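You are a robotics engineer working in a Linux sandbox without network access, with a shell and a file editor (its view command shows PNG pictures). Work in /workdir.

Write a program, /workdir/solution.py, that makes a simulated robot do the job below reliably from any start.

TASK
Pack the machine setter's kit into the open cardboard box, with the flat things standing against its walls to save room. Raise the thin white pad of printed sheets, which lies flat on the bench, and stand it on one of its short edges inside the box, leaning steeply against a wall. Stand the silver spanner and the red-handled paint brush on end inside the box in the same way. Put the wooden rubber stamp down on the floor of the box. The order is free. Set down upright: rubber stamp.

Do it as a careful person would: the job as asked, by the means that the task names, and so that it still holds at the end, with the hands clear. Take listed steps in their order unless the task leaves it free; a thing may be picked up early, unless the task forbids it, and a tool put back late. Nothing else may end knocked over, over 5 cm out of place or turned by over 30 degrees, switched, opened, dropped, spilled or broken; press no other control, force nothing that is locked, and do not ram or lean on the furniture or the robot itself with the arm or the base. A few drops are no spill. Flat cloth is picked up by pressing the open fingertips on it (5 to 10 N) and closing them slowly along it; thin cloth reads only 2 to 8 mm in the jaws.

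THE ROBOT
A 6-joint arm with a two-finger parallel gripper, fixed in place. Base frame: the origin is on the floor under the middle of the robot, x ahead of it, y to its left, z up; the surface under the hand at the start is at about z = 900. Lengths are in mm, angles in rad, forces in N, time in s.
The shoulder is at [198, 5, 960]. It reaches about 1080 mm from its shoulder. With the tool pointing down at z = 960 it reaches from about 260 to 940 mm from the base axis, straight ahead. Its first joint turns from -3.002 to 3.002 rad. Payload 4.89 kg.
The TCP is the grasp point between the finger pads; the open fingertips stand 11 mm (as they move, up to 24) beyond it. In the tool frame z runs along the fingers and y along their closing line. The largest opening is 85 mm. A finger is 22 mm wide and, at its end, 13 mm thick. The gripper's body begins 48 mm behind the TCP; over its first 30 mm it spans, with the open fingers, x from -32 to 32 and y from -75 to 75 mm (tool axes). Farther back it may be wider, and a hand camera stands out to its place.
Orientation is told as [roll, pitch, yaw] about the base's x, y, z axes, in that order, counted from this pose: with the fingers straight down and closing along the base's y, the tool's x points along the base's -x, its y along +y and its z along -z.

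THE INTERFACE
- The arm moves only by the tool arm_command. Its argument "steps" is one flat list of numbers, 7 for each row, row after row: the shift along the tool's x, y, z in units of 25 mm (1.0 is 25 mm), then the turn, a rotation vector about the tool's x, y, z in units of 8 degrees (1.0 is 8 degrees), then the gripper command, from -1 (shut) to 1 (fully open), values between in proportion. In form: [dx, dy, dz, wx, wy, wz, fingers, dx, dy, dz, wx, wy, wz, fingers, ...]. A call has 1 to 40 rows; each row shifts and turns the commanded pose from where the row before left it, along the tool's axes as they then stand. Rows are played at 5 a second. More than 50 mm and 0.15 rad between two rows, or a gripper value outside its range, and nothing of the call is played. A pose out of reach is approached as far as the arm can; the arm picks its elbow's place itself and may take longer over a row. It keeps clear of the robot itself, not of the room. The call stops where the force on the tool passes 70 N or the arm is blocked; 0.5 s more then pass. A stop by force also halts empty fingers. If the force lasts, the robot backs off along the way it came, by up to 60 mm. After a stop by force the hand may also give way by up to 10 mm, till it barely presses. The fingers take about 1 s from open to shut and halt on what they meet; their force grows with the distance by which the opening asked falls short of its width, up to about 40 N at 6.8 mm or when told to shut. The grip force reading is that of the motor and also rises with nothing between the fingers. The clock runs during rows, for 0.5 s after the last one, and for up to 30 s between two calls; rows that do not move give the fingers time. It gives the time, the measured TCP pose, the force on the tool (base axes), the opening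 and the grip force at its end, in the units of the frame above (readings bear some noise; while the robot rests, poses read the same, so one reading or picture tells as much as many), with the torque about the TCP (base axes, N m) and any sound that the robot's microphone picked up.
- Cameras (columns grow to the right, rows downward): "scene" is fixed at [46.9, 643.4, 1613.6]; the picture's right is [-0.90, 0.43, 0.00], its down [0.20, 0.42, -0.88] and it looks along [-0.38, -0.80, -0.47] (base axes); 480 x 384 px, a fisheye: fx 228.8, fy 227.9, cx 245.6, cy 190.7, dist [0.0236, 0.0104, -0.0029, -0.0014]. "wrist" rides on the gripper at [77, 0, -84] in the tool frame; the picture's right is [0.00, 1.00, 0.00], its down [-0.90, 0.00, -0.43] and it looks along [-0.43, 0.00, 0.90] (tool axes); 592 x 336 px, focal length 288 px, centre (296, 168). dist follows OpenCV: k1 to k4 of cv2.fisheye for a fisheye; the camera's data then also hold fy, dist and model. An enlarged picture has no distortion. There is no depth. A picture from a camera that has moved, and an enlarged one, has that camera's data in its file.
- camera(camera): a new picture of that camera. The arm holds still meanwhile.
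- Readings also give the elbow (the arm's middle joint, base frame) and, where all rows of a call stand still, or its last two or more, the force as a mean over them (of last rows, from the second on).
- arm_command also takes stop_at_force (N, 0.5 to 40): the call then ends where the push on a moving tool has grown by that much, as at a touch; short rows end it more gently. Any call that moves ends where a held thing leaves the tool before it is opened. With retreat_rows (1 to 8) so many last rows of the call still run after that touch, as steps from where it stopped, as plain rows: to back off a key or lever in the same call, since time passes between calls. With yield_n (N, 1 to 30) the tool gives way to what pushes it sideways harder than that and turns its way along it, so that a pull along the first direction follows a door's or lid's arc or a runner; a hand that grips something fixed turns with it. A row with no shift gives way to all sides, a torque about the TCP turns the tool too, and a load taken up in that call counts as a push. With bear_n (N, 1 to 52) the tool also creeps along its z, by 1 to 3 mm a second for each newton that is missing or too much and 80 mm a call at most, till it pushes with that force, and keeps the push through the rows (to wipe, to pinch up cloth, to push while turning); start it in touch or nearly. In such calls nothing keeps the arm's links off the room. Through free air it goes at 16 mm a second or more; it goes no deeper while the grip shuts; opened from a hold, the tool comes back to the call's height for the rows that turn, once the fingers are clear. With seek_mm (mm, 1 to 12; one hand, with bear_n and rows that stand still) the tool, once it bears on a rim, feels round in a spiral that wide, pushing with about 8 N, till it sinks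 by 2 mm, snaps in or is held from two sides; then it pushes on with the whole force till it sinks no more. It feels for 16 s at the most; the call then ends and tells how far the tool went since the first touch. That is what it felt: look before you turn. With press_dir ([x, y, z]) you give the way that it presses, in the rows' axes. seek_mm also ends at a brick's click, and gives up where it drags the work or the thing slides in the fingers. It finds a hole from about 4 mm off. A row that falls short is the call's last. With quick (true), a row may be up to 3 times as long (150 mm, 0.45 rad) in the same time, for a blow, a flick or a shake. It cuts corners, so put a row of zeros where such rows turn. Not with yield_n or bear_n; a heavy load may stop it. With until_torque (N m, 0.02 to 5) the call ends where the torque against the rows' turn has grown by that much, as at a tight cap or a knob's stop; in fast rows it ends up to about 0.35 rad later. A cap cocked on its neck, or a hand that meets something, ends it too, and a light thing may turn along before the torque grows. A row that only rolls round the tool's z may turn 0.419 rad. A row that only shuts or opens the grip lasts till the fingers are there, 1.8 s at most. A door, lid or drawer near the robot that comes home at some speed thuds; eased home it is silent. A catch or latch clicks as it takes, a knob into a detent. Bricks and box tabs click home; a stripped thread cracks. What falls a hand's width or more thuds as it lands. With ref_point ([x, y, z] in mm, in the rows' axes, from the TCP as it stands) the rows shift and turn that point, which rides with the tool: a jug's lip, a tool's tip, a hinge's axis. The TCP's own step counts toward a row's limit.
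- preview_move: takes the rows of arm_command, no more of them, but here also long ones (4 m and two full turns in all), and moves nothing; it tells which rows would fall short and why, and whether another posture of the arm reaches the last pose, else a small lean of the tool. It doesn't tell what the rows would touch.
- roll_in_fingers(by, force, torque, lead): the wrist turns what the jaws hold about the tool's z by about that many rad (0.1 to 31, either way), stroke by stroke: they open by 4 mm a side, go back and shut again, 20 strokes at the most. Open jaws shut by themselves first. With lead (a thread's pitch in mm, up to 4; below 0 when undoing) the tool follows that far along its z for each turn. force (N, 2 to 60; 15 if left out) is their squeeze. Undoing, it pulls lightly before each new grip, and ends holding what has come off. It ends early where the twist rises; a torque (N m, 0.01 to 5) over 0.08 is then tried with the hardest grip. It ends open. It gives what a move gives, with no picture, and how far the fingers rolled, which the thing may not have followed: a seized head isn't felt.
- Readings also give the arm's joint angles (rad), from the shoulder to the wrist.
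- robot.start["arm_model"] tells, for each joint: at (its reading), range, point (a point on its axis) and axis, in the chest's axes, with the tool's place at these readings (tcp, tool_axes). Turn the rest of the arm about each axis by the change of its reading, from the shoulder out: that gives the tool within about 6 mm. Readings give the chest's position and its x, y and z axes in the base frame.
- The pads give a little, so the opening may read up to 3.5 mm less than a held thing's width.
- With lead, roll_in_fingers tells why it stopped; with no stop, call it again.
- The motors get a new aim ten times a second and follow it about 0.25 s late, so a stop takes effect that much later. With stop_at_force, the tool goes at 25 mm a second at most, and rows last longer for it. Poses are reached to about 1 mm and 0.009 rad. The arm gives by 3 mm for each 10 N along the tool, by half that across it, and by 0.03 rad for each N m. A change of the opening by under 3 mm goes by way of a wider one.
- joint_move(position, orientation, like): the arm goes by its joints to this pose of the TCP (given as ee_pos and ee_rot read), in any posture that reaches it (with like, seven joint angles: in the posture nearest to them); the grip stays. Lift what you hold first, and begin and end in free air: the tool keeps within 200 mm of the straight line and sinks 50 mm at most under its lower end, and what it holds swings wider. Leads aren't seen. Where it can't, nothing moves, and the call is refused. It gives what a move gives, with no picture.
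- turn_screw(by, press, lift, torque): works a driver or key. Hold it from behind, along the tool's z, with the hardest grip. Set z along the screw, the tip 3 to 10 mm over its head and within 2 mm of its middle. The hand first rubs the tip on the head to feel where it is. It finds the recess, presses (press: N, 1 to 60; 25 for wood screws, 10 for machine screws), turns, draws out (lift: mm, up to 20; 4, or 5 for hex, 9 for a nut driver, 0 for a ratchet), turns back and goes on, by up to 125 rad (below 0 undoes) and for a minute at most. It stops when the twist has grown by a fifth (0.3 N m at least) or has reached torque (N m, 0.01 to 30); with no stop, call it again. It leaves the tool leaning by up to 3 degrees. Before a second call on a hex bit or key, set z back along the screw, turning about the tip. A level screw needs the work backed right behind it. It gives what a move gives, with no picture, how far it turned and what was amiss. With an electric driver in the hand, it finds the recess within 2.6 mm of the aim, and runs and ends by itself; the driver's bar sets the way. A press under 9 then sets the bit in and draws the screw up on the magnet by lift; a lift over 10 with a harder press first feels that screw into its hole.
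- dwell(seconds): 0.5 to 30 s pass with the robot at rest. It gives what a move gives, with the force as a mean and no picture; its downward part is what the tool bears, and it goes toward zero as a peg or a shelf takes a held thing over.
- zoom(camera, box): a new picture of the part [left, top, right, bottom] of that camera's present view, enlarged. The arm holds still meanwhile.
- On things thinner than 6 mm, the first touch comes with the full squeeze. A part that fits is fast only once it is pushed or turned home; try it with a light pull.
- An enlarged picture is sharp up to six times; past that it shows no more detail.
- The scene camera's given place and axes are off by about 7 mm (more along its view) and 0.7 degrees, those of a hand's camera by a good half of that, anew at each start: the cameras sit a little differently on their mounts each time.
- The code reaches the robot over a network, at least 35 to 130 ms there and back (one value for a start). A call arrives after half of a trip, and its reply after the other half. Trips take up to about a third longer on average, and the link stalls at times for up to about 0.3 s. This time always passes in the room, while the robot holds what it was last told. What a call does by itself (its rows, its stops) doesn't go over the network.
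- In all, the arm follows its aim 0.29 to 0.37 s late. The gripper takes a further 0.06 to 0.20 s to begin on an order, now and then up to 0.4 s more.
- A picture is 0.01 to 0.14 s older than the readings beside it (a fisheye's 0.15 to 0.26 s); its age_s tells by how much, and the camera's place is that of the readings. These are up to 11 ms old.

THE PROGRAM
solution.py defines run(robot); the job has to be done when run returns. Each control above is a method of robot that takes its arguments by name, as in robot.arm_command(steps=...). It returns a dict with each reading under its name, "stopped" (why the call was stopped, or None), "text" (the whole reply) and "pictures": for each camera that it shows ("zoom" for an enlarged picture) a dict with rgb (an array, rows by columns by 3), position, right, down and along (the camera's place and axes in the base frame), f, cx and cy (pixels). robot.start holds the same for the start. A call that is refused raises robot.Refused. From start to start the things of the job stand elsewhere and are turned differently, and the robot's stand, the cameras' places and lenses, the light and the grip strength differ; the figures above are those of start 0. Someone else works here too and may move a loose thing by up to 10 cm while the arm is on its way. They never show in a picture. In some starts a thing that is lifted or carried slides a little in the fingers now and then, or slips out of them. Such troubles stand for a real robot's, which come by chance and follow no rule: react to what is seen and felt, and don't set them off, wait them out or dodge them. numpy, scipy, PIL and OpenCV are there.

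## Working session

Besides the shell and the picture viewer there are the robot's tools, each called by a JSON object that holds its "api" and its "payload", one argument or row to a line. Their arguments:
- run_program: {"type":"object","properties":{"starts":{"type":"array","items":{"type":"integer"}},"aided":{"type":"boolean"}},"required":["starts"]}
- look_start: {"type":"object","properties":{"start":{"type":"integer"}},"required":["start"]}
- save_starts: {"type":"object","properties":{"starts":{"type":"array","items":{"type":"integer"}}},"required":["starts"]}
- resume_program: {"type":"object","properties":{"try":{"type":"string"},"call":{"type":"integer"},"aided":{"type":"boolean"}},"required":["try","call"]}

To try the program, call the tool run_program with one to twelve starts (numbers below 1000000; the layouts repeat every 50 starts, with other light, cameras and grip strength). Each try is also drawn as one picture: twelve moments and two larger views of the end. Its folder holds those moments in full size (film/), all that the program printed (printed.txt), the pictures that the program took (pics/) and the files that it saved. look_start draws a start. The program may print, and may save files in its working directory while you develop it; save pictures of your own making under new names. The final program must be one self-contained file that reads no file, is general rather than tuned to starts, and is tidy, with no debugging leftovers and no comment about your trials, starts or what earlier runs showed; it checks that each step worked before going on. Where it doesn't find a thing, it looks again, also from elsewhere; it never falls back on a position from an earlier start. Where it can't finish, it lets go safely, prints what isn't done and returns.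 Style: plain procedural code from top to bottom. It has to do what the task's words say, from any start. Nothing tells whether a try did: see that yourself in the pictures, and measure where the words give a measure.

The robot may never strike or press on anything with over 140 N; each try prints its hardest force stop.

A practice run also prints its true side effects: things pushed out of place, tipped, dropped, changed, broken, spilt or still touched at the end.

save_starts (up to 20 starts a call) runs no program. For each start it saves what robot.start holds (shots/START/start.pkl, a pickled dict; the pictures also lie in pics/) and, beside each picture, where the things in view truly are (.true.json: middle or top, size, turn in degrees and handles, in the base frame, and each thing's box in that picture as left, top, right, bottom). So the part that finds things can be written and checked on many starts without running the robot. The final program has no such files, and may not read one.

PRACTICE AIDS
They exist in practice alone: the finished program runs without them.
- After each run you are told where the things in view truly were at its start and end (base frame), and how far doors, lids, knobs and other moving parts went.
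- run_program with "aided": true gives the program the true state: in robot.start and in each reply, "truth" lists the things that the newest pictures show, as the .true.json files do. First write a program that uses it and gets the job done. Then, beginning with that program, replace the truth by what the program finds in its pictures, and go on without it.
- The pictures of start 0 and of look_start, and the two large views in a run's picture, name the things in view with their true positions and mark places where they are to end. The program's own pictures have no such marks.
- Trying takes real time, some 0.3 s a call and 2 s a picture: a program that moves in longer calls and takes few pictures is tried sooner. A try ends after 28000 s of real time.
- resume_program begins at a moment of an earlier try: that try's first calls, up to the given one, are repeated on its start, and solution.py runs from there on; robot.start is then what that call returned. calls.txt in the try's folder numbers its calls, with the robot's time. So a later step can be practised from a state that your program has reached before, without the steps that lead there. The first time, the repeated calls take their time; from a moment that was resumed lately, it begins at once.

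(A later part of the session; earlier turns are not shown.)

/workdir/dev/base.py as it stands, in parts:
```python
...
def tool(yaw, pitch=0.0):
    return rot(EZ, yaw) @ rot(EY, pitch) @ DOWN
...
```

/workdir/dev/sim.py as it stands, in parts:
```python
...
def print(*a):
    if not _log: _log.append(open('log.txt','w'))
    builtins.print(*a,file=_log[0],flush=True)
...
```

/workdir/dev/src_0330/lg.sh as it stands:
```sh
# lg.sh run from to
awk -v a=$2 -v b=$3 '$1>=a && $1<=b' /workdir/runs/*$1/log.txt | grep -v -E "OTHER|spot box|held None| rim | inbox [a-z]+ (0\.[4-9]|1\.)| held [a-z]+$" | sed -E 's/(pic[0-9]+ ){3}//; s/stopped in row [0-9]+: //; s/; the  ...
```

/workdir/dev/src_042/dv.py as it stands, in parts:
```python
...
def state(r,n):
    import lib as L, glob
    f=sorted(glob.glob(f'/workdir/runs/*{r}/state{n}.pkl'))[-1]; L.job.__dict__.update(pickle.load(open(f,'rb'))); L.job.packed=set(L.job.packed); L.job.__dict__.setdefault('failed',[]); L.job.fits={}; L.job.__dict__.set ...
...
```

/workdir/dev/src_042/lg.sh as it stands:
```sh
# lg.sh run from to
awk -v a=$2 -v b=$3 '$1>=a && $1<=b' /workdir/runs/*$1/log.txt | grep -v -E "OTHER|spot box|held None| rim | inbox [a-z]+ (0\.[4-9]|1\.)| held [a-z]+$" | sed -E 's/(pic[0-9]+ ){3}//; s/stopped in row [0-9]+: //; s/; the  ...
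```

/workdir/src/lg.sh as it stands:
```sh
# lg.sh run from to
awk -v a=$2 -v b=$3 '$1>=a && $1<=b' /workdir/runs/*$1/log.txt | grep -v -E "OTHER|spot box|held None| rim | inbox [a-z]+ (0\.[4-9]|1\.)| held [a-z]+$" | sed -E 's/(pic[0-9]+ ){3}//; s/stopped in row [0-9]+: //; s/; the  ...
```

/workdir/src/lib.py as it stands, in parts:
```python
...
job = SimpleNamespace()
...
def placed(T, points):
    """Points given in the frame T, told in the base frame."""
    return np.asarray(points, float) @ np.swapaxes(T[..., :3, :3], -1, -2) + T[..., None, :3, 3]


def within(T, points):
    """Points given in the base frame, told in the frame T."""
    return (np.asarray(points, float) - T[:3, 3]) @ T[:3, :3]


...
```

{"api": "run_program", "payload": {
  "starts": [219,220,221,222,223,224,225,226,227,228,229,230],
  "aided": true
}}

```text
start 219: the program ran to its end; ended at 1532 s after 614 calls; force stops 0; side effects: cup tipped; cup was pushed out of place; picture: runs/043_start219/film.png
truly, at the start (base frame, mm): pad of moulding recipe sheets middle [533.0, -180.0, 903.0], turned 174.0 degrees; open cardboard box middle [381.0, -468.0, 1000.0], turned -59.0 degrees; spanner middle [984.0, 153.0, 904.0], turned -97.0 degrees; paint brush middle [741.0, -11.0, 908.0], turned -20.0 degrees; rubber stamp middle [37.0, -684.0, 939.0], turned 43.0 degrees; carton top [383.0, -464.0, 906.0], turned -59.0 degrees
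truly, at the end (base frame, mm): pad of moulding recipe sheets middle [329.0, -369.0, 978.0], turned 121.0 degrees; open cardboard box middle [381.0, -466.0, 1000.0], turned -59.0 degrees; spanner middle [437.0, -553.0, 991.0], turned 120.0 degrees; paint brush middle [673.0, 97.0, 908.0], turned -36.0 degrees; rubber stamp middle [378.0, -466.0, 945.0], turned -57.0 degrees; carton top [382.0, -463.0, 906.0], turned -59.0 degrees; plastic cup middle [570.0, -493.0, 929.0], turned -124.0 degrees; cup lid middle [250.0, -682.0, 1004.0], turned -130.0 degrees
truly, parts that move: tester ram slides from 0 (shut) to 58 (open) mm: 0 at the start, 0 to 0 on the way, 0 at the end; kitchen scale tare button slides from 0 (shut) to 2 (open) mm: -0 at the start, -0 to -0 on the way, -0 at the end; blue air valve turns from 0 (shut) to 90 (open) degrees: 0 at the start, 0 to 0 on the way, 0 at the end; green test key slides from 0 (shut) to 3 (open) mm: -0 at the start, -0 to -0 on the way, -0 at the end; green belt on key slides from 0 (shut) to 3 (open) mm: -0 at the start, -0 to -0 on the way, -0 at the end; red belt off key slides from 0 (shut) to 3 (open) mm: -0 at the start, -0 to -0 on the way, -0 at the end; yellow reset key slides from 0 (shut) to 3 (open) mm: -0 at the start, -0 to -0 on the way, -0 at the end; feed handwheel turns from 0 (shut) to 360 (open) degrees: -0 at the start, -0 to -0 on the way, -0 at the end
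Not done: the brush is not packed (the brush slipped out of the fingers).
 120.2 setback stamp the stamp slipped out of the fingers call40
 335.5 setback brush the brush slipped out of the fingers call103
 839.8 setback spanner the spanner slipped out of the fingers call368
 972.1 setback spanner the spanner slipped out of the fingers call413
1169.4 setback spanner the spanner slipped out of the fingers call463
1203.0 setback spanner the spanner slipped out of the fingers call477
1276.9 setback spanner the spanner slipped out of the fingers call501
1311.1 setback spanner the spanner slipped out of the fingers call515
1362.1 setback spanner the hand has no room to take the spanner call548
1442.4 setback spanner the spanner slipped out of the fingers call577
3 packed

start 220: the program ran to its end; ended at 997 s after 351 calls; force stops 0; side effects: none; picture: runs/043_start220/film.png
truly, at the start (base frame, mm): pad of moulding recipe sheets middle [602.0, -134.0, 903.0], turned -171.0 degrees; open cardboard box middle [408.0, -382.0, 1000.0], turned -39.0 degrees; spanner middle [1017.0, 166.0, 904.0], turned 86.0 degrees; paint brush middle [861.0, -62.0, 908.0], turned -163.0 degrees; rubber stamp middle [287.0, -617.0, 939.0], turned 46.0 degrees; carton top [408.0, -378.0, 906.0], turned -39.0 degrees
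truly, at the end (base frame, mm): pad of moulding recipe sheets middle [330.0, -312.0, 978.0], turned 140.0 degrees; open cardboard box middle [410.0, -386.0, 1000.0], turned -40.0 degrees; spanner middle [493.0, -452.0, 992.0], turned 141.0 degrees; paint brush middle [365.0, -438.0, 1014.0], turned 51.0 degrees; rubber stamp middle [430.0, -349.0, 945.0], turned -14.0 degrees; carton top [410.0, -382.0, 906.0], turned -40.0 degrees
truly, parts that move: tester ram slides from 0 (shut) to 58 (open) mm: 0 at the start, 0 to 0 on the way, 0 at the end; green test key slides from 0 (shut) to 3 (open) mm: -0 at the start, -0 to -0 on the way, -0 at the end; green belt on key slides from 0 (shut) to 3 (open) mm: -0 at the start, -0 to -0 on the way, -0 at the end; red belt off key slides from 0 (shut) to 3 (open) mm: -0 at the start, -0 to -0 on the way, -0 at the end; feed handwheel turns from 0 (shut) to 360 (open) degrees: -0 at the start, -0 to -0 on the way, -0 at the end; red emergency stop button slides from 0 (shut) to 6 (open) mm: 0 at the start, 0 to 0 on the way, 0 at the end; yellow reset key slides from 0 (shut) to 3 (open) mm: -0 at the start, -0 to -0 on the way, -0 at the end; blue find part key slides from 0 (shut) to 3 (open) mm: -0 at the start, -0 to -0 on the way, -0 at the end
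 115.1 setback stamp the stamp slipped out of the fingers call41
 354.9 setback brush the brush slipped out of the fingers call134
 397.1 setback brush the brush slipped out of the fingers call151
4 packed

start 221: the program ran to its end; ended at 721 s after 271 calls; force stops 0; side effects: none; picture: runs/043_start221/film.png
truly, at the start (base frame, mm): pad of moulding recipe sheets middle [582.0, -139.0, 903.0], turned 118.0 degrees; open cardboard box middle [451.0, -568.0, 1000.0], turned -42.0 degrees; spanner middle [874.0, -16.0, 904.0], turned -144.0 degrees; paint brush middle [751.0, -98.0, 908.0], turned -45.0 degrees; rubber stamp middle [105.0, -856.0, 939.0], turned -129.0 degrees; carton top [451.0, -564.0, 906.0], turned -42.0 degrees; cup lid middle [295.0, -780.0, 1004.0], turned -130.0 degrees; plastic cup middle [295.0, -780.0, 953.0], turned -130.0 degrees
truly, at the end (base frame, mm): pad of moulding recipe sheets middle [363.0, -499.0, 978.0], turned 138.0 degrees; open cardboard box middle [449.0, -568.0, 1000.0], turned -42.0 degrees; spanner middle [401.0, -624.0, 991.0], turned 50.0 degrees; paint brush middle [523.0, -630.0, 1013.0], turned 137.0 degrees; rubber stamp middle [449.0, -567.0, 945.0], turned -40.0 degrees; carton top [449.0, -564.0, 906.0], turned -42.0 degrees; cup lid middle [295.0, -780.0, 1004.0], turned -130.0 degrees
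truly, parts that move: tester ram slides from 0 (shut) to 58 (open) mm: 0 at the start, 0 to 0 on the way, 0 at the end; kitchen scale tare button slides from 0 (shut) to 2 (open) mm: -0 at the start, -0 to -0 on the way, -0 at the end; green test key slides from 0 (shut) to 3 (open) mm: -0 at the start, -0 to -0 on the way, -0 at the end; white back key slides from 0 (shut) to 3 (open) mm: -0 at the start, -0 to -0 on the way, -0 at the end; black forward key slides from 0 (shut) to 3 (open) mm: -0 at the start, -0 to -0 on the way, -0 at the end; feed handwheel turns from 0 (shut) to 360 (open) degrees: -0 at the start, -0 to -0 on the way, -0 at the end; red emergency stop button slides from 0 (shut) to 6 (open) mm: 0 at the start, 0 to 0 on the way, 0 at the end; red belt off key slides from 0 (shut) to 3 (open) mm: -0 at the start, -0 to -0 on the way, -0 at the end
 191.5 setback brush the brush slipped out of the fingers call64
 286.8 setback brush the brush slipped out of the fingers call103
 515.9 setback spanner the spanner slipped out of the fingers call191
 550.0 setback spanner the spanner slipped out of the fingers call204
 625.3 setback spanner the spanner slipped out of the fingers call233
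 653.6 setback spanner the spanner slipped out of the fingers call246
4 packed

start 222: the program ran to its end; ended at 400 s after 126 calls; force stops 0; side effects: none; picture: runs/043_start222/film.png
truly, at the start (base frame, mm): pad of moulding recipe sheets middle [555.0, -49.0, 903.0], turned -1.0 degrees; open cardboard box middle [328.0, -353.0, 1000.0], turned 148.0 degrees; spanner middle [832.0, 173.0, 904.0], turned -30.0 degrees; paint brush middle [662.0, 68.0, 908.0], turned -56.0 degrees; rubber stamp middle [77.0, -556.0, 939.0], turned -46.0 degrees; carton top [328.0, -356.0, 906.0], turned 148.0 degrees
truly, at the end (base frame, mm): pad of moulding recipe sheets middle [418.0, -415.0, 978.0], turned 148.0 degrees; open cardboard box middle [328.0, -353.0, 1000.0], turned 148.0 degrees; spanner middle [292.0, -424.0, 991.0], turned 60.0 degrees; paint brush middle [251.0, -293.0, 1013.0], turned -32.0 degrees; rubber stamp middle [332.0, -354.0, 945.0], turned 153.0 degrees; carton top [328.0, -356.0, 906.0], turned 148.0 degrees
truly, parts that move: tester ram slides from 0 (shut) to 58 (open) mm: 0 at the start, 0 to 0 on the way, 0 at the end; kitchen scale tare button slides from 0 (shut) to 2 (open) mm: -0 at the start, -0 to -0 on the way, -0 at the end; blue air valve turns from 0 (shut) to 90 (open) degrees: 0 at the start, 0 to 0 on the way, 0 at the end; green test key slides from 0 (shut) to 3 (open) mm: -0 at the start, -0 to -0 on the way, -0 at the end; green belt on key slides from 0 (shut) to 3 (open) mm: -0 at the start, -0 to -0 on the way, -0 at the end; yellow reset key slides from 0 (shut) to 3 (open) mm: -0 at the start, -0 to -0 on the way, -0 at the end; red belt off key slides from 0 (shut) to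 3 (open) mm: -0 at the start, -0 to -0 on the way, -0 at the end; blue find part key slides from 0 (shut) to 3 (open) mm: -0 at the start, -0 to -0 on the way, -0 at the end
solution.py:2491: RuntimeWarning: invalid value encountered in arccos
  T=a.tool@a.grip; tl=np.degrees(np.arccos(T[2,2]))
4 packed

start 223: the program ran to its end; ended at 413 s after 141 calls; force stops 0; side effects: none; picture: runs/043_start223/film.png
truly, at the start (base frame, mm): pad of moulding recipe sheets middle [426.0, 265.0, 903.0], turned 98.0 degrees; open cardboard box middle [508.0, -14.0, 1000.0], turned -21.0 degrees; spanner middle [400.0, 902.0, 904.0], turned 112.0 degrees; paint brush middle [560.0, 394.0, 908.0], turned 83.0 degrees; rubber stamp middle [420.0, -569.0, 939.0], turned -138.0 degrees; carton top [507.0, -11.0, 906.0], turned -21.0 degrees; cup lid middle [622.0, -255.0, 1004.0], turned -85.0 degrees
truly, at the end (base frame, mm): pad of moulding recipe sheets middle [401.0, 30.0, 978.0], turned 159.0 degrees; open cardboard box middle [504.0, -13.0, 1000.0], turned -21.0 degrees; spanner middle [471.0, -79.0, 991.0], turned 68.0 degrees; paint brush middle [596.0, -45.0, 1013.0], turned 160.0 degrees; rubber stamp middle [500.0, -8.0, 945.0], turned -25.0 degrees; cup lid middle [622.0, -255.0, 1004.0], turned -85.0 degrees; plastic cup middle [622.0, -255.0, 953.0], turned -85.0 degrees
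truly, parts that move: green belt on key slides from 0 (shut) to 3 (open) mm: -0 at the start, -0 to -0 on the way, -0 at the end; yellow reset key slides from 0 (shut) to 3 (open) mm: -0 at the start, -0 to -0 on the way, -0 at the end; blue find part key slides from 0 (shut) to 3 (open) mm: -0 at the start, -0 to -0 on the way, -0 at the end; black forward key slides from 0 (shut) to 3 (open) mm: -0 at the start, -0 to -0 on the way, -0 at the end; tester ram slides from 0 (shut) to 58 (open) mm: 0 at the start, 0 to 0 on the way, 0 at the end; kitchen scale tare button slides from 0 (shut) to 2 (open) mm: -0 at the start, -0 to -0 on the way, -0 at the end; green test key slides from 0 (shut) to 3 (open) mm: -0 at the start, -0 to -0 on the way, -0 at the end; blue air valve turns from 0 (shut) to 90 (open) degrees: 0 at the start, 0 to 0 on the way, 0 at the end
4 packed

start 224: the program ran to its end; ended at 471 s after 164 calls; force stops 0; side effects: none; picture: runs/043_start224/film.png
truly, at the start (base frame, mm): pad of moulding recipe sheets middle [501.0, -34.0, 903.0], turned 51.0 degrees; open cardboard box middle [340.0, -412.0, 1000.0], turned -138.0 degrees; spanner middle [886.0, 176.0, 904.0], turned 23.0 degrees; paint brush middle [841.0, -49.0, 908.0], turned 54.0 degrees; carton top [343.0, -412.0, 906.0], turned -138.0 degrees
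truly, at the end (base frame, mm): pad of moulding recipe sheets middle [467.0, -423.0, 977.0], turned 41.0 degrees; open cardboard box middle [386.0, -494.0, 1000.0], turned -139.0 degrees; spanner middle [336.0, -440.0, 991.0], turned -46.0 degrees; paint brush middle [314.0, -561.0, 1013.0], turned 42.0 degrees; rubber stamp middle [387.0, -497.0, 945.0], turned -139.0 degrees; carton top [389.0, -495.0, 906.0], turned -139.0 degrees; cup lid middle [264.0, -670.0, 1004.0], turned -130.0 degrees; plastic cup middle [617.0, -351.0, 953.0], turned -150.0 degrees; red emergency stop button middle [530.0, -721.0, 968.0], slid to 0.0 (shut 0.0, open 6.0); red main switch middle [622.0, -629.0, 957.0], turned to 0.0 degrees (shut -90.0, open 0.0); plastic cup middle [193.0, -733.0, 953.0], turned -110.0 degrees
truly, parts that move: tester ram slides from 0 (shut) to 58 (open) mm: 0 at the start, 0 to 0 on the way, 0 at the end; kitchen scale tare button slides from 0 (shut) to 2 (open) mm: -0 at the start, -0 to -0 on the way, -0 at the end; green test key slides from 0 (shut) to 3 (open) mm: -0 at the start, -0 to -0 on the way, -0 at the end; blue air valve turns from 0 (shut) to 90 (open) degrees: 0 at the start, 0 to 0 on the way, 0 at the end; feed handwheel turns from 0 (shut) to 360 (open) degrees: -0 at the start, -0 to -0 on the way, -0 at the end; red belt off key slides from 0 (shut) to 3 (open) mm: -0 at the start, -0 to -0 on the way, -0 at the end; green belt on key slides from 0 (shut) to 3 (open) mm: -0 at the start, -0 to -0 on the way, -0 at the end; yellow reset key slides from 0 (shut) to 3 (open) mm: -0 at the start, -0 to -0 on the way, -0 at the end
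 174.0 setback brush the brush slipped out of the fingers call59
 236.6 setback brush the brush slipped out of the fingers call86
4 packed

start 225: the program ran to its end; ended at 514 s after 176 calls; force stops 0; side effects: none; picture: runs/043_start225/film.png
truly, at the start (base frame, mm): pad of moulding recipe sheets middle [451.0, 379.0, 903.0], turned 129.0 degrees; open cardboard box middle [570.0, -68.0, 1000.0], turned 83.0 degrees; spanner middle [504.0, 813.0, 904.0], turned -98.0 degrees; paint brush middle [640.0, 486.0, 908.0], turned 114.0 degrees; rubber stamp middle [860.0, -499.0, 939.0], turned -65.0 degrees; carton top [567.0, -70.0, 906.0], turned 83.0 degrees
truly, at the end (base frame, mm): pad of moulding recipe sheets middle [556.0, -179.0, 978.0], turned -97.0 degrees; open cardboard box middle [570.0, -70.0, 1000.0], turned 83.0 degrees; spanner middle [489.0, -102.0, 990.0], turned -11.0 degrees; paint brush middle [636.0, -90.0, 1014.0], turned 173.0 degrees; rubber stamp middle [573.0, -30.0, 945.0], turned 21.0 degrees; carton top [567.0, -71.0, 906.0], turned 83.0 degrees; cup lid middle [657.0, -305.0, 1004.0], turned -85.0 degrees
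truly, parts that move: tester ram slides from 0 (shut) to 58 (open) mm: 0 at the start, 0 to 0 on the way, 0 at the end; kitchen scale tare button slides from 0 (shut) to 2 (open) mm: -0 at the start, -0 to -0 on the way, -0 at the end; blue air valve turns from 0 (shut) to 90 (open) degrees: 0 at the start, 0 to 0 on the way, 0 at the end; green test key slides from 0 (shut) to 3 (open) mm: -0 at the start, -0 to -0 on the way, -0 at the end; black forward key slides from 0 (shut) to 3 (open) mm: -0 at the start, -0 to -0 on the way, -0 at the end; feed handwheel turns from 0 (shut) to 360 (open) degrees: -0 at the start, -0 to -0 on the way, -0 at the end; red emergency stop button slides from 0 (shut) to 6 (open) mm: 0 at the start, 0 to 0 on the way, 0 at the end; yellow reset key slides from 0 (shut) to 3 (open) mm: -0 at the start, -0 to -0 on the way, -0 at the end
4 packed

start 226: the program ran to its end; ended at 1801 s after 481 calls; force stops 0; side effects: none; picture: runs/043_start226/film.png
truly, at the start (base frame, mm): pad of moulding recipe sheets middle [578.0, -169.0, 903.0], turned -12.0 degrees; open cardboard box middle [332.0, -481.0, 1000.0], turned -48.0 degrees; spanner middle [1001.0, 166.0, 904.0], turned 83.0 degrees; paint brush middle [836.0, 20.0, 908.0], turned -152.0 degrees; carton top [333.0, -477.0, 906.0], turned -48.0 degrees
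truly, at the end (base frame, mm): pad of moulding recipe sheets middle [397.0, -438.0, 978.0], turned -140.0 degrees; open cardboard box middle [341.0, -494.0, 1000.0], turned -50.0 degrees; spanner middle [371.0, -609.0, 982.0], turned 56.0 degrees; paint brush middle [286.0, -532.0, 1013.0], turned 40.0 degrees; rubber stamp middle [342.0, -490.0, 945.0], turned -47.0 degrees; plastic cup middle [645.0, -465.0, 953.0], turned -150.0 degrees; yellow reset key middle [599.0, -691.0, 952.0], slid to -0.0 (shut 0.0, open 3.0); green belt on key middle [539.0, -751.0, 952.0], slid to -0.0 (shut 0.0, open 3.0); blue find part key middle [634.0, -655.0, 952.0], slid to -0.0 (shut 0.0, open 3.0); red belt off key middle [504.0, -786.0, 952.0], slid to -0.0 (shut 0.0, open 3.0)
truly, parts that move: tester ram slides from 0 (shut) to 58 (open) mm: 0 at the start, 0 to 0 on the way, 0 at the end; kitchen scale tare button slides from 0 (shut) to 2 (open) mm: -0 at the start, -0 to -0 on the way, -0 at the end; green test key slides from 0 (shut) to 3 (open) mm: -0 at the start, -0 to -0 on the way, -0 at the end; white back key slides from 0 (shut) to 3 (open) mm: -0 at the start, -0 to -0 on the way, -0 at the end; black forward key slides from 0 (shut) to 3 (open) mm: -0 at the start, -0 to -0 on the way, -0 at the end; green belt on key slides from 0 (shut) to 3 (open) mm: -0 at the start, -0 to -0 on the way, -0 at the end; yellow reset key slides from 0 (shut) to 3 (open) mm: -0 at the start, -0 to -0 on the way, -0 at the end; feed handwheel turns from 0 (shut) to 360 (open) degrees: -0 at the start, -0 to -0 on the way, -0 at the end
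Not done: the spanner is not packed (no move got it there).
 105.4 setback stamp the arm was stopped: stopped in row 7: the arm was blocked; the commanded pose is now the measured one call37
3 packed

start 227: the program ran to its end; ended at 880 s after 271 calls; force stops 0; side effects: none; picture: runs/043_start227/film.png
truly, at the start (base frame, mm): pad of moulding recipe sheets middle [510.0, -76.0, 903.0], turned 32.0 degrees; open cardboard box middle [393.0, -376.0, 1000.0], turned -48.0 degrees; spanner middle [993.0, 286.0, 904.0], turned 172.0 degrees; paint brush middle [788.0, 103.0, 908.0], turned 67.0 degrees; rubber stamp middle [276.0, -680.0, 939.0], turned 99.0 degrees; carton top [394.0, -373.0, 906.0], turned -48.0 degrees
truly, at the end (base frame, mm): pad of moulding recipe sheets middle [463.0, -461.0, 978.0], turned 132.0 degrees; open cardboard box middle [393.0, -381.0, 1000.0], turned -48.0 degrees; spanner middle [449.0, -327.0, 991.0], turned -136.0 degrees; paint brush middle [326.0, -304.0, 1013.0], turned -49.0 degrees; rubber stamp middle [395.0, -378.0, 945.0], turned 130.0 degrees; carton top [394.0, -378.0, 906.0], turned -48.0 degrees; plastic cup middle [583.0, -272.0, 953.0], turned -150.0 degrees
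truly, parts that move: kitchen scale tare button slides from 0 (shut) to 2 (open) mm: -0 at the start, -0 to -0 on the way, -0 at the end; green test key slides from 0 (shut) to 3 (open) mm: -0 at the start, -0 to -0 on the way, -0 at the end; blue air valve turns from 0 (shut) to 90 (open) degrees: 0 at the start, 0 to 0 on the way, 0 at the end; tester ram slides from 0 (shut) to 58 (open) mm: 0 at the start, 0 to 0 on the way, 0 at the end; red belt off key slides from 0 (shut) to 3 (open) mm: -0 at the start, -0 to -0 on the way, -0 at the end; feed handwheel turns from 0 (shut) to 360 (open) degrees: -0 at the start, -0 to -0 on the way, -0 at the end; green belt on key slides from 0 (shut) to 3 (open) mm: -0 at the start, -0 to -0 on the way, -0 at the end; yellow reset key slides from 0 (shut) to 3 (open) mm: -0 at the start, -0 to -0 on the way, -0 at the end
 124.6 setback stamp the stamp slipped out of the fingers call42
 810.3 setback spanner the spanner slipped out of the fingers call244
4 packed

start 228: the program ran to its end; ended at 494 s after 165 calls; force stops 0; side effects: none; picture: runs/043_start228/film.png
truly, at the start (base frame, mm): pad of moulding recipe sheets middle [583.0, -88.0, 903.0], turned -135.0 degrees; open cardboard box middle [385.0, -389.0, 1000.0], turned -45.0 degrees; spanner middle [947.0, 206.0, 904.0], turned 128.0 degrees; paint brush middle [737.0, -120.0, 908.0], turned -129.0 degrees; rubber stamp middle [201.0, -966.0, 939.0], turned -23.0 degrees; carton top [385.0, -385.0, 906.0], turned -45.0 degrees
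truly, at the end (base frame, mm): pad of moulding recipe sheets middle [464.0, -462.0, 978.0], turned -45.0 degrees; open cardboard box middle [386.0, -390.0, 1000.0], turned -45.0 degrees; spanner middle [313.0, -313.0, 991.0], turned -44.0 degrees; paint brush middle [435.0, -336.0, 1013.0], turned -134.0 degrees; rubber stamp middle [382.0, -388.0, 945.0], turned -45.0 degrees; plastic cup middle [658.0, -346.0, 953.0], turned -150.0 degrees
truly, parts that move: tester ram slides from 0 (shut) to 58 (open) mm: 0 at the start, 0 to 0 on the way, 0 at the end; green test key slides from 0 (shut) to 3 (open) mm: -0 at the start, -0 to -0 on the way, -0 at the end; black forward key slides from 0 (shut) to 3 (open) mm: -0 at the start, -0 to -0 on the way, -0 at the end; blue find part key slides from 0 (shut) to 3 (open) mm: -0 at the start, -0 to -0 on the way, -0 at the end; white back key slides from 0 (shut) to 3 (open) mm: -0 at the start, -0 to -0 on the way, -0 at the end; feed handwheel turns from 0 (shut) to 360 (open) degrees: -0 at the start, -0 to -0 on the way, -0 at the end; green belt on key slides from 0 (shut) to 3 (open) mm: -0 at the start, -0 to -0 on the way, -0 at the end; red belt off key slides from 0 (shut) to 3 (open) mm: -0 at the start, -0 to -0 on the way, -0 at the end
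solution.py:2491: RuntimeWarning: invalid value encountered in arccos
  T=a.tool@a.grip; tl=np.degrees(np.arccos(T[2,2]))
4 packed

start 229: the program ran to its end; ended at 515 s after 185 calls; force stops 0; side effects: none; picture: runs/043_start229/film.png
truly, at the start (base frame, mm): pad of moulding recipe sheets middle [501.0, 204.0, 903.0], turned 67.0 degrees; open cardboard box middle [660.0, -76.0, 1000.0], turned 13.0 degrees; spanner middle [486.0, 698.0, 904.0], turned -61.0 degrees; paint brush middle [655.0, 478.0, 908.0], turned -134.0 degrees; rubber stamp middle [538.0, -655.0, 939.0], turned -161.0 degrees
truly, at the end (base frame, mm): pad of moulding recipe sheets middle [552.0, -107.0, 978.0], turned 14.0 degrees; open cardboard box middle [657.0, -77.0, 1000.0], turned 13.0 degrees; spanner middle [640.0, 1.0, 991.0], turned -78.0 degrees; paint brush middle [746.0, -50.0, 1012.0], turned -168.0 degrees; rubber stamp middle [658.0, -77.0, 945.0], turned -164.0 degrees; cup lid middle [717.0, -305.0, 1004.0], turned -85.0 degrees; plastic cup middle [742.0, 170.0, 953.0], turned -105.0 degrees
truly, parts that move: tester ram slides from 0 (shut) to 58 (open) mm: 0 at the start, 0 to 0 on the way, 0 at the end; kitchen scale tare button slides from 0 (shut) to 2 (open) mm: -0 at the start, -0 to -0 on the way, -0 at the end; green test key slides from 0 (shut) to 3 (open) mm: -0 at the start, -0 to -0 on the way, -0 at the end; black forward key slides from 0 (shut) to 3 (open) mm: -0 at the start, -0 to -0 on the way, -0 at the end; feed handwheel turns from 0 (shut) to 360 (open) degrees: -0 at the start, -0 to -0 on the way, -0 at the end; top drawer slides from 0 (shut) to 360 (open) mm: 0 at the start, 0 to 0 on the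 way, 0 at the end; middle drawer slides from 0 (shut) to 360 (open) mm: 0 at the start, 0 to 0 on the way, 0 at the end; white back key slides from 0 (shut) to 3 (open) mm: -0 at the start, -0 to -0 on the way, -0 at the end
 313.7 setback pad the pad slipped out of the fingers call117
 453.3 setback spanner the spanner slipped out of the fingers call160
4 packed

start 230: the program ran to its end; ended at 365 s after 125 calls; force stops 0; side effects: none; picture: runs/043_start230/film.png
truly, at the start (base frame, mm): pad of moulding recipe sheets middle [507.0, 162.0, 903.0], turned -156.0 degrees; open cardboard box middle [543.0, -53.0, 1000.0], turned 0.0 degrees; spanner middle [516.0, 722.0, 904.0], turned 10.0 degrees; paint brush middle [501.0, 377.0, 908.0], turned -86.0 degrees; rubber stamp middle [439.0, -594.0, 939.0], turned 0.0 degrees
truly, at the end (base frame, mm): pad of moulding recipe sheets middle [436.0, -51.0, 978.0], turned 180.0 degrees; open cardboard box middle [545.0, -53.0, 1000.0], turned 0.0 degrees; spanner middle [540.0, -126.0, 991.0], turned 94.0 degrees; paint brush middle [642.0, -50.0, 1013.0], turned -177.0 degrees; rubber stamp middle [545.0, -50.0, 945.0], turned -3.0 degrees; cup lid middle [681.0, -305.0, 1004.0], turned -85.0 degrees
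truly, parts that move: tester ram slides from 0 (shut) to 58 (open) mm: 0 at the start, 0 to 0 on the way, 0 at the end; kitchen scale tare button slides from 0 (shut) to 2 (open) mm: -0 at the start, -0 to -0 on the way, -0 at the end; green test key slides from 0 (shut) to 3 (open) mm: -0 at the start, -0 to -0 on the way, -0 at the end; feed handwheel turns from 0 (shut) to 360 (open) degrees: -0 at the start, -0 to -0 on the way, -0 at the end; red main switch turns from -90 (shut) to 0 (open) degrees: 0 at the start, 0 to 0 on the way, 0 at the end; black mode switch turns from 0 (shut) to 60 (open) degrees: 0 at the start, 0 to 0 on the way, 0 at the end; red emergency stop button slides from 0 (shut) to 6 (open) mm: 0 at the start, 0 to 0 on the way, 0 at the end; top drawer slides from 0 (shut) to 360 (open) mm: 0 at the start, 0 to 0 on the way, 0 at the end
4 packed
```

```bash
cd /workdir/src; sh lg.sh 043_start219 100 900 150 | head -120
```

```text
 103 shut 31.10 32.00
 120 call40 STOP the held thing left the tool [] rows 33 p [371.7, -446.8, 1192.4] w 0.1 held stamp since 16.9
 120 call40 SLIP stamp [-8.9 -0.5 20.5] -> [-216.8 -35. 186.9] w 0.1 tilt 89 since 16.9 z 1192.4
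 120 setback stamp the stamp slipped out of the fingers call40
 126 MOVED stamp [ 37. -684. 939.] 43.00 -> [ 391. -545. 922.] 60.00 tilt 89 pic17
 143 deep stamp 1.00 [389.9 -543.9 923.0 y59.1] pic21 err [0.4 1.5] -0.9 tilt 89 my 89 dz 1 pic21
 143 move stamp shift call51
 178 shut 17.20 21
 196 call59 SLIP stamp [-22.9 30.7 14. ] -> [-23.9 30.8 18.1] w 16.7 tilt 89 since 18.7 z 1033.8
 208 move stamp shift call63
 212 MOVED stamp [ 391. -545. 922.] 60.00 -> [716. -93. 916.] 136.00 tilt 89 pic22
 212 spot stamp 0.84 [710.9 -94.2 916.5 y136.2] err [2.9 4.4] 0.2 tilt 89 pic22
 221 shut 30.70 32.00
 248 move stamp take call75
 253 MOVED stamp [716. -93. 916.] 136.00 -> [684. -58. 939.] 105.00 tilt 0 pic23
 253 spot stamp 0.92 [682.6 -60.5 939.0 y104.7] err [-2. 2.] -0.3 tilt 0 pic23
 262 shut 31.20 32.00
 276 over pic24 inhand [ 2.5 2.1 19.8] model [-0.3 0.6 20.8] tilt 6 model 0 call84
 289 floor True -0.10
 307 MOVED stamp [ 383. -466. 1172.] -57.00 -> [ 379. -468. 945.] -57.00 tilt 0 pic25
 307 move brush take call92
 314 spot brush 0.90 [737.2 -7.1 908.5 y-22.0] err [-4.9 2.3] -2.0 tilt 0 pic26
 321 touch 0.10
 325 shut 31.00 27.34
 328 grip 0.86 [-0.4 -0.6 2.6 0.6] 4.49 pic27 inhand [49.2 1.2 67.8] model [45.3 -0.3 63.8] tilt 0 model 0
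 335 call103 STOP the held thing left the tool [] rows 34 p [683.8, -4.4, 1062.0] w 0.0 held brush since 10.2
 335 call103 SLIP brush [49.2 1.2 67.8] -> [-131.6 -11.3 129.1] w 0.0 tilt 2 since 10.2 z 1062.0
 335 setback brush the brush slipped out of the fingers call103
 339 MOVED brush [741. -10. 975.] -23.00 -> [673. 97. 908.] -36.00 tilt 2 pic28
 339 spot brush 0.76 [667.1 102.0 908.5 y-34.9] err [-7.7 0.6] 1.1 tilt 2 pic28
 339 move brush take call106
 345 spot brush 0.86 [670.3 101.6 908.5 y-36.0] err [-4.8 2.1] -0.0 tilt 2 pic29
 352 touch -5.02
 353 miss False -2.55 [0.2, -0.2, -0.9]
 356 spot brush 0.86 [670.2 102.2 908.5 y-36.4] err [-5.3 2.5] -0.4 tilt 2 pic30
 356 move brush take call115
 359 spot brush 0.85 [670.8 101.6 908.5 y-36.2] err [-4.5 2.4] -0.2 tilt 2 pic31
 366 touch -6.20
 367 miss False -2.95 [-0.1, -0.1, 0.2]
 371 spot brush 0.85 [670.6 102.1 908.5 y-36.0] err [-5. 2.7] 0.0 tilt 2 pic32
 371 move brush take call124
 373 spot brush 0.85 [671.1 101.3 908.5 y-36.5] err [-4. 2.3] -0.5 tilt 2 pic33
 380 touch -7.02
 381 miss False -5.15 [-0.1, 0.3, 0.7]
 385 spot brush 0.86 [670.7 101.5 908.5 y-36.3] err [-4.5 2.2] -0.3 tilt 2 pic34
 385 move brush take call133
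 387 spot brush 0.86 [670.5 102.1 908.5 y-36.3] err [-5. 2.6] -0.3 tilt 2 pic35
 395 touch -7.72
 396 miss False -4.45 [-0.3, -0.9, 0.1]
 399 spot brush 0.85 [670.0 102.3 908.5 y-36.2] err [-5.5 2.5] -0.2 tilt 2 pic36
 399 move brush take call142
 401 spot brush 0.86 [669.7 102.5 908.5 y-36.0] err [-5.9 2.5] -0.0 tilt 2 pic37
 409 touch -8.62
 410 miss False -5.95 [-0.6, 0.2, 0.9]
 413 spot brush 0.86 [670.4 101.8 908.5 y-36.4] err [-4.9 2.4] -0.4 tilt 2 pic38
 413 move brush take call151
 416 spot brush 0.86 [670.1 102.1 908.5 y-36.2] err [-5.4 2.4] -0.2 tilt 2 pic39
 423 touch -9.70
 424 miss False -6.85 [-0.7, -0.2, 0.3]
 428 spot brush 0.85 [670.8 101.4 908.5 y-36.8] err [-4.4 2.3] -0.8 tilt 2 pic40
 428 move brush take call160
 430 spot brush 0.86 [670.4 101.9 908.5 y-36.4] err [-5. 2.5] -0.4 tilt 2 pic41
 438 touch -9.52
 439 miss False -6.95 [-0.6, 0.1, 0.7]
 442 spot brush 0.85 [671.2 101.2 908.5 y-36.9] err [-3.9 2.4] -0.9 tilt 2 pic42
 442 move brush take call169
 445 spot brush 0.85 [670.9 101.6 908.5 y-36.3] err [-4.4 2.5] -0.3 tilt 2 pic43
 452 touch -10.72
 453 miss False -7.45 [-0.1, -0.2, 0.2]
 456 spot brush 0.85 [670.6 101.9 908.5 y-36.5] err [-4.9 2.6] -0.5 tilt 2 pic44
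 456 move brush take call178
 459 spot brush 0.86 [670.1 102.2 908.5 y-36.3] err [-5.4 2.5] -0.3 tilt 2 pic45
 466 touch -11.42
 467 miss False -8.45 [-0.9, -0.4, 0.3]
 471 spot brush 0.85 [670.6 101.9 908.5 y-36.7] err [-4.8 2.5] -0.7 tilt 2 pic46
 471 move brush take call187
 473 spot brush 0.85 [671.3 101.2 908.5 y-36.5] err [-3.9 2.4] -0.5 tilt 2 pic47
 480 touch -11.72
 481 miss False -8.75 [-0.2, 0.1, 0.0]
 485 spot brush 0.86 [670.8 101.6 908.5 y-36.3] err [-4.4 2.4] -0.3 tilt 2 pic48
 485 move brush take call196
 487 spot brush 0.85 [670.3 101.5 908.5 y-36.9] err [-4.8 2. ] -0.9 tilt 2 pic49
 495 touch -11.92
 495 miss False -9.85 [-0.7, 0.5, 0.0]
 499 spot brush 0.85 [671.1 101.3 908.5 y-36.3] err [-4. 2.4] -0.3 tilt 2 pic50
 499 move brush take call205
 501 spot brush 0.85 [670.9 101.6 908.5 y-36.5] err [-4.4 2.5] -0.5 tilt 2 pic51
 509 touch -13.22
 510 miss False -9.95 [0.4, -0.5, -0.4]
 513 spot brush 0.86 [670.5 101.9 908.5 y-36.2] err [-4.9 2.5] -0.2 tilt 2 pic52
 513 move brush take call214
 515 spot brush 0.85 [670.1 102.1 908.5 y-36.1] err [-5.4 2.4] -0.1 tilt 2 pic53
 523 touch -13.78
 524 miss False -10.85 [-0.1, 0.7, 0.7]
 527 spot brush 0.84 [670.7 101.3 908.5 y-36.7] err [-4.4 2.1] -0.7 tilt 2 pic54
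 527 move brush take call223
 530 spot brush 0.85 [670.5 101.8 908.5 y-36.1] err [-4.9 2.4] -0.1 tilt 2 pic55
 537 touch -14.57
 538 miss False -12.65 [-0.9, 0.3, -0.7]
 542 spot brush 0.85 [670.0 102.0 908.5 y-36.2] err [-5.3 2.3] -0.2 tilt 2 pic56
 542 move brush take call232
 544 spot brush 0.86 [669.8 102.5 908.5 y-36.1] err [-5.8 2.5] -0.1 tilt 2 pic57
 552 touch -4.62
 553 miss False -1.45 [-0.1, 0.1, -0.2]
 556 spot brush 0.85 [670.5 101.8 908.5 y-36.8] err [-4.8 2.4] -0.8 tilt 2 pic58
 556 move brush take call241
 559 spot brush 0.86 [670.2 102.1 908.5 y-36.5] err [-5.3 2.5] -0.5 tilt 2 pic59
 566 touch -5.12
 567 miss False -1.75 [1.1, 0.3, 0.0]
 570 spot brush 0.85 [671.1 101.8 908.5 y-36.1] err [-4.4 2.8] -0.1 tilt 2 pic60
 570 move brush take call250
 573 spot brush 0.85 [670.1 101.3 908.5 y-36.9] err [-4.8 1.8] -0.9 tilt 2 pic61
 580 touch -6.13
 581 miss False -2.85 [0.2, 0.5, 0.8]
 584 spot brush 0.86 [670.0 101.9 908.5 y-36.5] err [-5.3 2.1] -0.5 tilt 2 pic62
 584 move brush take call259
 587 spot brush 0.85 [670.6 101.5 908.5 y-37.1] err [-4.6 2.2] -1.1 tilt 2 pic63
 594 touch -6.92
 595 miss False -3.95 [0.1, -0.2, 0.8]
 599 spot brush 0.86 [670.4 102.0 908.5 y-36.6] err [-5.1 2.5] -0.6 tilt 2 pic64
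```

```bash
cd /workdir/src; python - <<'E'
from dv import *
from lib import *
for n in (63,75,92,106,115,124,133,142,151,160,223,232,241):
    state('043_start219',n); d=np.linalg.inv(job.aim)@job.tool
    print(n,(job.tool[:3,3]-job.aim[:3,3]).round(1),np.degrees(Rotation.from_matrix(d[:3,:3]).as_rotvec()).round(2), within(job.bench,placed(job.things['brush'],[[-72,0,0]])[0]).round())
E
awk '$1>=800' /workdir/runs/043_start219/log.txt | grep -v -E "spot box|held None| rim | inbox [a-z]+ (0\.[4-9]|1\.)| held [a-z]+$|MOVED|touch| shut " | sed -E 's/(pic[0-9]+ ){3}//; s/stopped in row [0-9]+: //; s/; the commanded pose is now the measured one//; s/ +/ /g' | cut -c1-130 | head -75
```

```text
63 [ 0.   0.2 -0.6] [ 0.    0.   -0.11] [ 88. 487.   8.]
75 [-1.  -0.4 -0.5] [-0.  0.  0.] [ 88. 487.   8.]
92 [ 0.1 -1.2  0.5] [-0.08 -0.1  -0.12] [ 88. 487.   8.]
106 [-0.3  0.6  0.8] [ 0.32  0.13 -0.11] [-46. 531.   8.]
115 [-0.7  0.8 -1.2] [ 0.13 -0.   -0.27] [-44. 535.   8.]
124 [-0.5  0.4 -1.1] [-0.09 -0.   -0.03] [-44. 534.   8.]
133 [-1.3 -0.9 -1.9] [ 0.08 -0.   -0.22] [-43. 535.   8.]
142 [-2.3  0.2 -4.5] [-0.04  0.11 -0.02] [-44. 535.   8.]
151 [-2.1  1.  -3.1] [ 0.03  0.11 -0.16] [-44. 535.   8.]
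160 [-2.2  1.7 -4.6] [-0.12  0.11  0.01] [-43. 535.   8.]
223 [-4.1  2.5 -8.8] [ 0.16  0.11 -0.31] [-43. 535.   8.]
232 [-0.2 -0.9  1.1] [-0.11  0.11 -0.01] [-44. 534.   8.]
241 [-0.  -0.7  0.2] [ 0.18  0.11 -0.32] [-44. 535.   8.]
 803.4 OTHER plastic cup [1209. 50. 996.] tilt 0 nearest 733.79 pic85
 803.4 spot spanner 0.58 [941.0 146.0 904.5 y-70.0] err [-4.7 1.8] -1.0 tilt 1 pic85
 809.1 spot spanner 0.70 [940.1 145.6 904.5 y-68.2] err [-4.6 0.8] 0.8 tilt 1 pic86
 809.1 move spanner take call357
 814.5 spot spanner 0.82 [940.8 144.9 904.5 y-69.2] err [-3.7 1.2] -0.2 tilt 1 pic87
 829.1 grip 0.72 [0.2 0.1 0.1 0.3] 1.13 pic88 inhand [25.4 0.4 58. ] model [23.4 -0. 55. ] tilt 1 model 0
 839.8 call368 STOP the held thing left the tool [] rows 40 p [541.9, -225.4, 1200.8] w 0.2 held spanner since 13.9
 839.8 call368 SLIP spanner [25.4 0.4 58. ] -> [-25.1 56.8 319.4] w 0.2 tilt 1 since 13.9 z 1200.8
 839.8 setback spanner the spanner slipped out of the fingers call368
 844.3 spot spanner 0.34 [309.1 -73.0 904.5 y-29.1] err [385.5 -16.1] 167.9 tilt 1 pic89
 868.3 deep spanner 0.38 [387.4 -414.0 917.8 y96.8] pic94 err [210.9 287.2] -66.2 tilt 1 my 47 dz 14 pic94
 895.0 spot spanner 0.73 [674.4 -198.1 904.5 y163.2] err [-0.5 -3.2] 0.2 tilt 1 pic95
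 895.0 move spanner shift call383
 901.7 spot spanner 0.89 [674.8 -201.1 904.5 y162.9] err [-1.8 -0.5] -0.1 tilt 1 pic96
 933.0 move spanner take call398
 936.4 spot spanner 0.87 [582.7 -159.3 904.5 y165.8] err [-0.9 1.1] -0.2 tilt 1 pic97
 952.5 grip 0.75 [ 0.3 -0. -0.1 0.3] 1.22 pic98 inhand [24.1 0.3 57.6] model [23.2 -0.6 55.8] tilt 1 model 1
 961.8 over pic99 inhand [23.3 -0.2 57. ] model [23.2 -0.6 55.8] tilt 77 model 76 call410
 961.8 grip 0.68 [-0.3 0.7 -1.6 -0. ] 2.97 pic99 inhand [23.3 -0.2 57. ] model [23.2 -0.6 55.8] tilt 77 model 76
 968.0 grip 0.76 [ 0.2 0.4 -1.1 0.6] 2.02 pic100 inhand [23.2 0. 56.8] model [23.2 -0.6 55.8] tilt 77 model 76
 972.1 call413 STOP the held thing left the tool [] rows 27 p [428.0, -533.9, 1135.1] w 0.0 held spanner since 22.9
 972.1 call413 SLIP spanner [23.2 0. 56.8] -> [149.3 34.2 174. ] w 0.0 tilt 179 since 22.9 z 1135.1
 972.1 setback spanner the spanner slipped out of the fingers call413
 996.4 deep spanner 1.18 [431.8 -477.3 919.0 y-100.5] pic105 err [-1.2 -2.5] 0.5 tilt 179 my 9 dz 9 pic105
 996.4 move spanner draw call424
1060.8 deep spanner 1.16 [431.7 -478.0 917.1 y-100.5] pic110 err [-0.6 -2.4] 0.5 tilt 179 my 6 dz 7 pic110
1060.8 move spanner shift call437
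1126.0 call447 SLIP spanner [43.4 0.7 21.3] -> [40.7 -0.4 29.5] w 17.6 tilt 169 since 12.8 z 1024.3
1130.7 call448 SLIP spanner [40.7 -0.4 29.5] -> [41. -1.2 21.5] w 17.1 tilt 174 since 17.5 z 928.2
1137.7 move spanner take call452
1145.1 spot spanner 0.88 [532.3 -206.3 904.5 y-135.5] err [-2.1 -0.3] 0.5 tilt 179 pic111
1159.5 grip 0.62 [ 0.1 0.3 0.2 -0. ] 1.12 pic112 inhand [28.4 -0.2 54.4] model [27.4 -0.1 51.9] tilt 179 model 1
1169.4 call463 STOP the held thing left the tool [] rows 28 p [511.7, -259.0, 1222.1] w 0.1 held spanner since 13.1
1169.4 call463 SLIP spanner [29.1 -0.2 53.6] -> [ 30.5 10.6 323.2] w 0.1 tilt 179 since 13.1 z 1222.1
1169.4 setback spanner the spanner slipped out of the fingers call463
1173.7 spot spanner 0.62 [573.8 -236.8 904.5 y-162.0] err [-0.2 -1.2] -1.0 tilt 179 pic113
1173.7 move spanner take call466
1180.4 spot spanner 0.82 [575.5 -237.7 904.5 y-160.6] err [-1.6 0.2] 0.4 tilt 179 pic114
1196.5 grip 0.67 [ 0.2 0.2 -0.2 -0.4] 1.41 pic115 inhand [25.3 0.2 58.8] model [24.2 -0.4 56.7] tilt 179 model 0
1203.0 call477 STOP the held thing left the tool [] rows 30 p [547.1, -145.9, 986.1] w 0.0 held spanner since 9.7
1203.0 call477 SLIP spanner [25.3 0.2 58.8] -> [-43.4 -70.3 58.5] w 0.0 tilt 179 since 9.7 z 986.1
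1203.0 setback spanner the spanner slipped out of the fingers call477
1207.3 spot spanner 0.47 [544.9 -203.1 904.5 y-157.3] err [-1.6 -1.4] 0.7 tilt 179 pic116
1230.3 deep spanner 0.37 [388.4 -412.7 916.2 y96.7] pic121 err [222. 134.3] -105.3 tilt 179 my 46 dz 12 pic121
1256.8 spot spanner 0.72 [544.1 -201.7 904.5 y-158.3] err [-1.3 -3. ] -0.3 tilt 179 pic122
1256.8 move spanner take call492
1262.0 spot spanner 0.81 [546.5 -204.3 904.5 y-158.0] err [-2.6 0.3] 0.0 tilt 179 pic123
1276.9 call501 STOP the held thing left the tool [] rows 5 p [599.5, -182.3, 993.0] w 0.0 held spanner since 3.6
1276.9 call501 SLIP spanner [24.7 0.4 59.1] -> [-24. 1.1 104.9] w 0.0 tilt 179 since 3.6 z 993.0
1276.9 setback spanner the spanner slipped out of the fingers call501
1281.2 spot spanner 0.68 [543.4 -203.1 904.5 y-158.8] err [-0.7 -0.7] -0.8 tilt 179 pic124
1281.2 move spanner take call504
1285.7 spot spanner 0.83 [545.2 -203.4 904.5 y-158.0] err [-2.2 0.3] -0.0 tilt 179 pic125
1301.1 grip 0.75 [ 0.3 -0. 0.2 0.4] 1.01 pic126 inhand [24.1 -0.2 58.2] model [23.4 0. 56.1] tilt 179 model 0
1311.1 call515 STOP the held thing left the tool [] rows 29 p [473.5, -381.2, 1266.8] w 0.0 held spanner since 13.2
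1311.1 call515 SLIP spanner [24.1 -0.2 58.2] -> [103.4 85.8 363. ] w 0.0 tilt 179 since 13.2 z 1266.8
1311.1 setback spanner the spanner slipped out of the fingers call515
1316.0 OTHER plastic cup [ 570. -493. 929.] tilt 85 nearest 136.50 pic127
1316.0 spot spanner 0.71 [600.2 -340.9 904.5 y138.4] err [0.8 1.9] 0.4 tilt 179 pic127
1316.0 move spanner None call518
1362.1 spot brush 0.82 [670.1 99.3 908.5 y-36.5] err [-3.7 0.1] -0.5 tilt 2 pic142
1362.1 spot spanner 0.53 [600.7 -336.6 904.5 y137.0] err [ 3.3 -1.7] -1.0 tilt 179 pic142
1362.1 setback spanner the hand has no room to take the spanner call548
1378.7 spot spanner 0.74 [602.1 -338.6 904.5 y138.6] err [ 0.9 -1.1] 0.6 tilt 179 pic143
1378.7 move spanner shift call551
1386.2 spot spanner 0.76 [602.0 -341.8 904.5 y138.4] err [-1.2 1.3] 0.4 tilt 179 pic144
1416.9 move spanner take call566
1419.7 spot spanner 0.84 [533.8 -206.8 904.5 y134.5] err [-0.4 0.7] -0.5 tilt 179 pic145
1434.7 grip 0.71 [-0.3 -0.3 -0.9 0.6] 1.99 pic146 inhand [27.5 0.3 52.4] model [27.3 0.6 51.2] tilt 179 model 0
1442.4 call577 STOP the held thing left the tool [] rows 22 p [491.9, -329.4, 1226.6] w 0.0 held spanner since 10.9
1442.4 call577 SLIP spanner [27.5 0.3 52.4] -> [ 55.7 67.4 348.5] w 0.0 tilt 1 since 10.9 z 1226.6
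1442.4 setback spanner the spanner slipped out of the fingers call577
1447.3 spot spanner 0.64 [646.3 -296.6 904.5 y-150.6] err [-0.1 -1.6] -0.6 tilt 1 pic147
1447.3 move spanner slide call580
1453.5 spot spanner 0.92 [647.0 -298.7 904.5 y-150.5] err [0.4 0.6] -0.5 tilt 1 pic148
```

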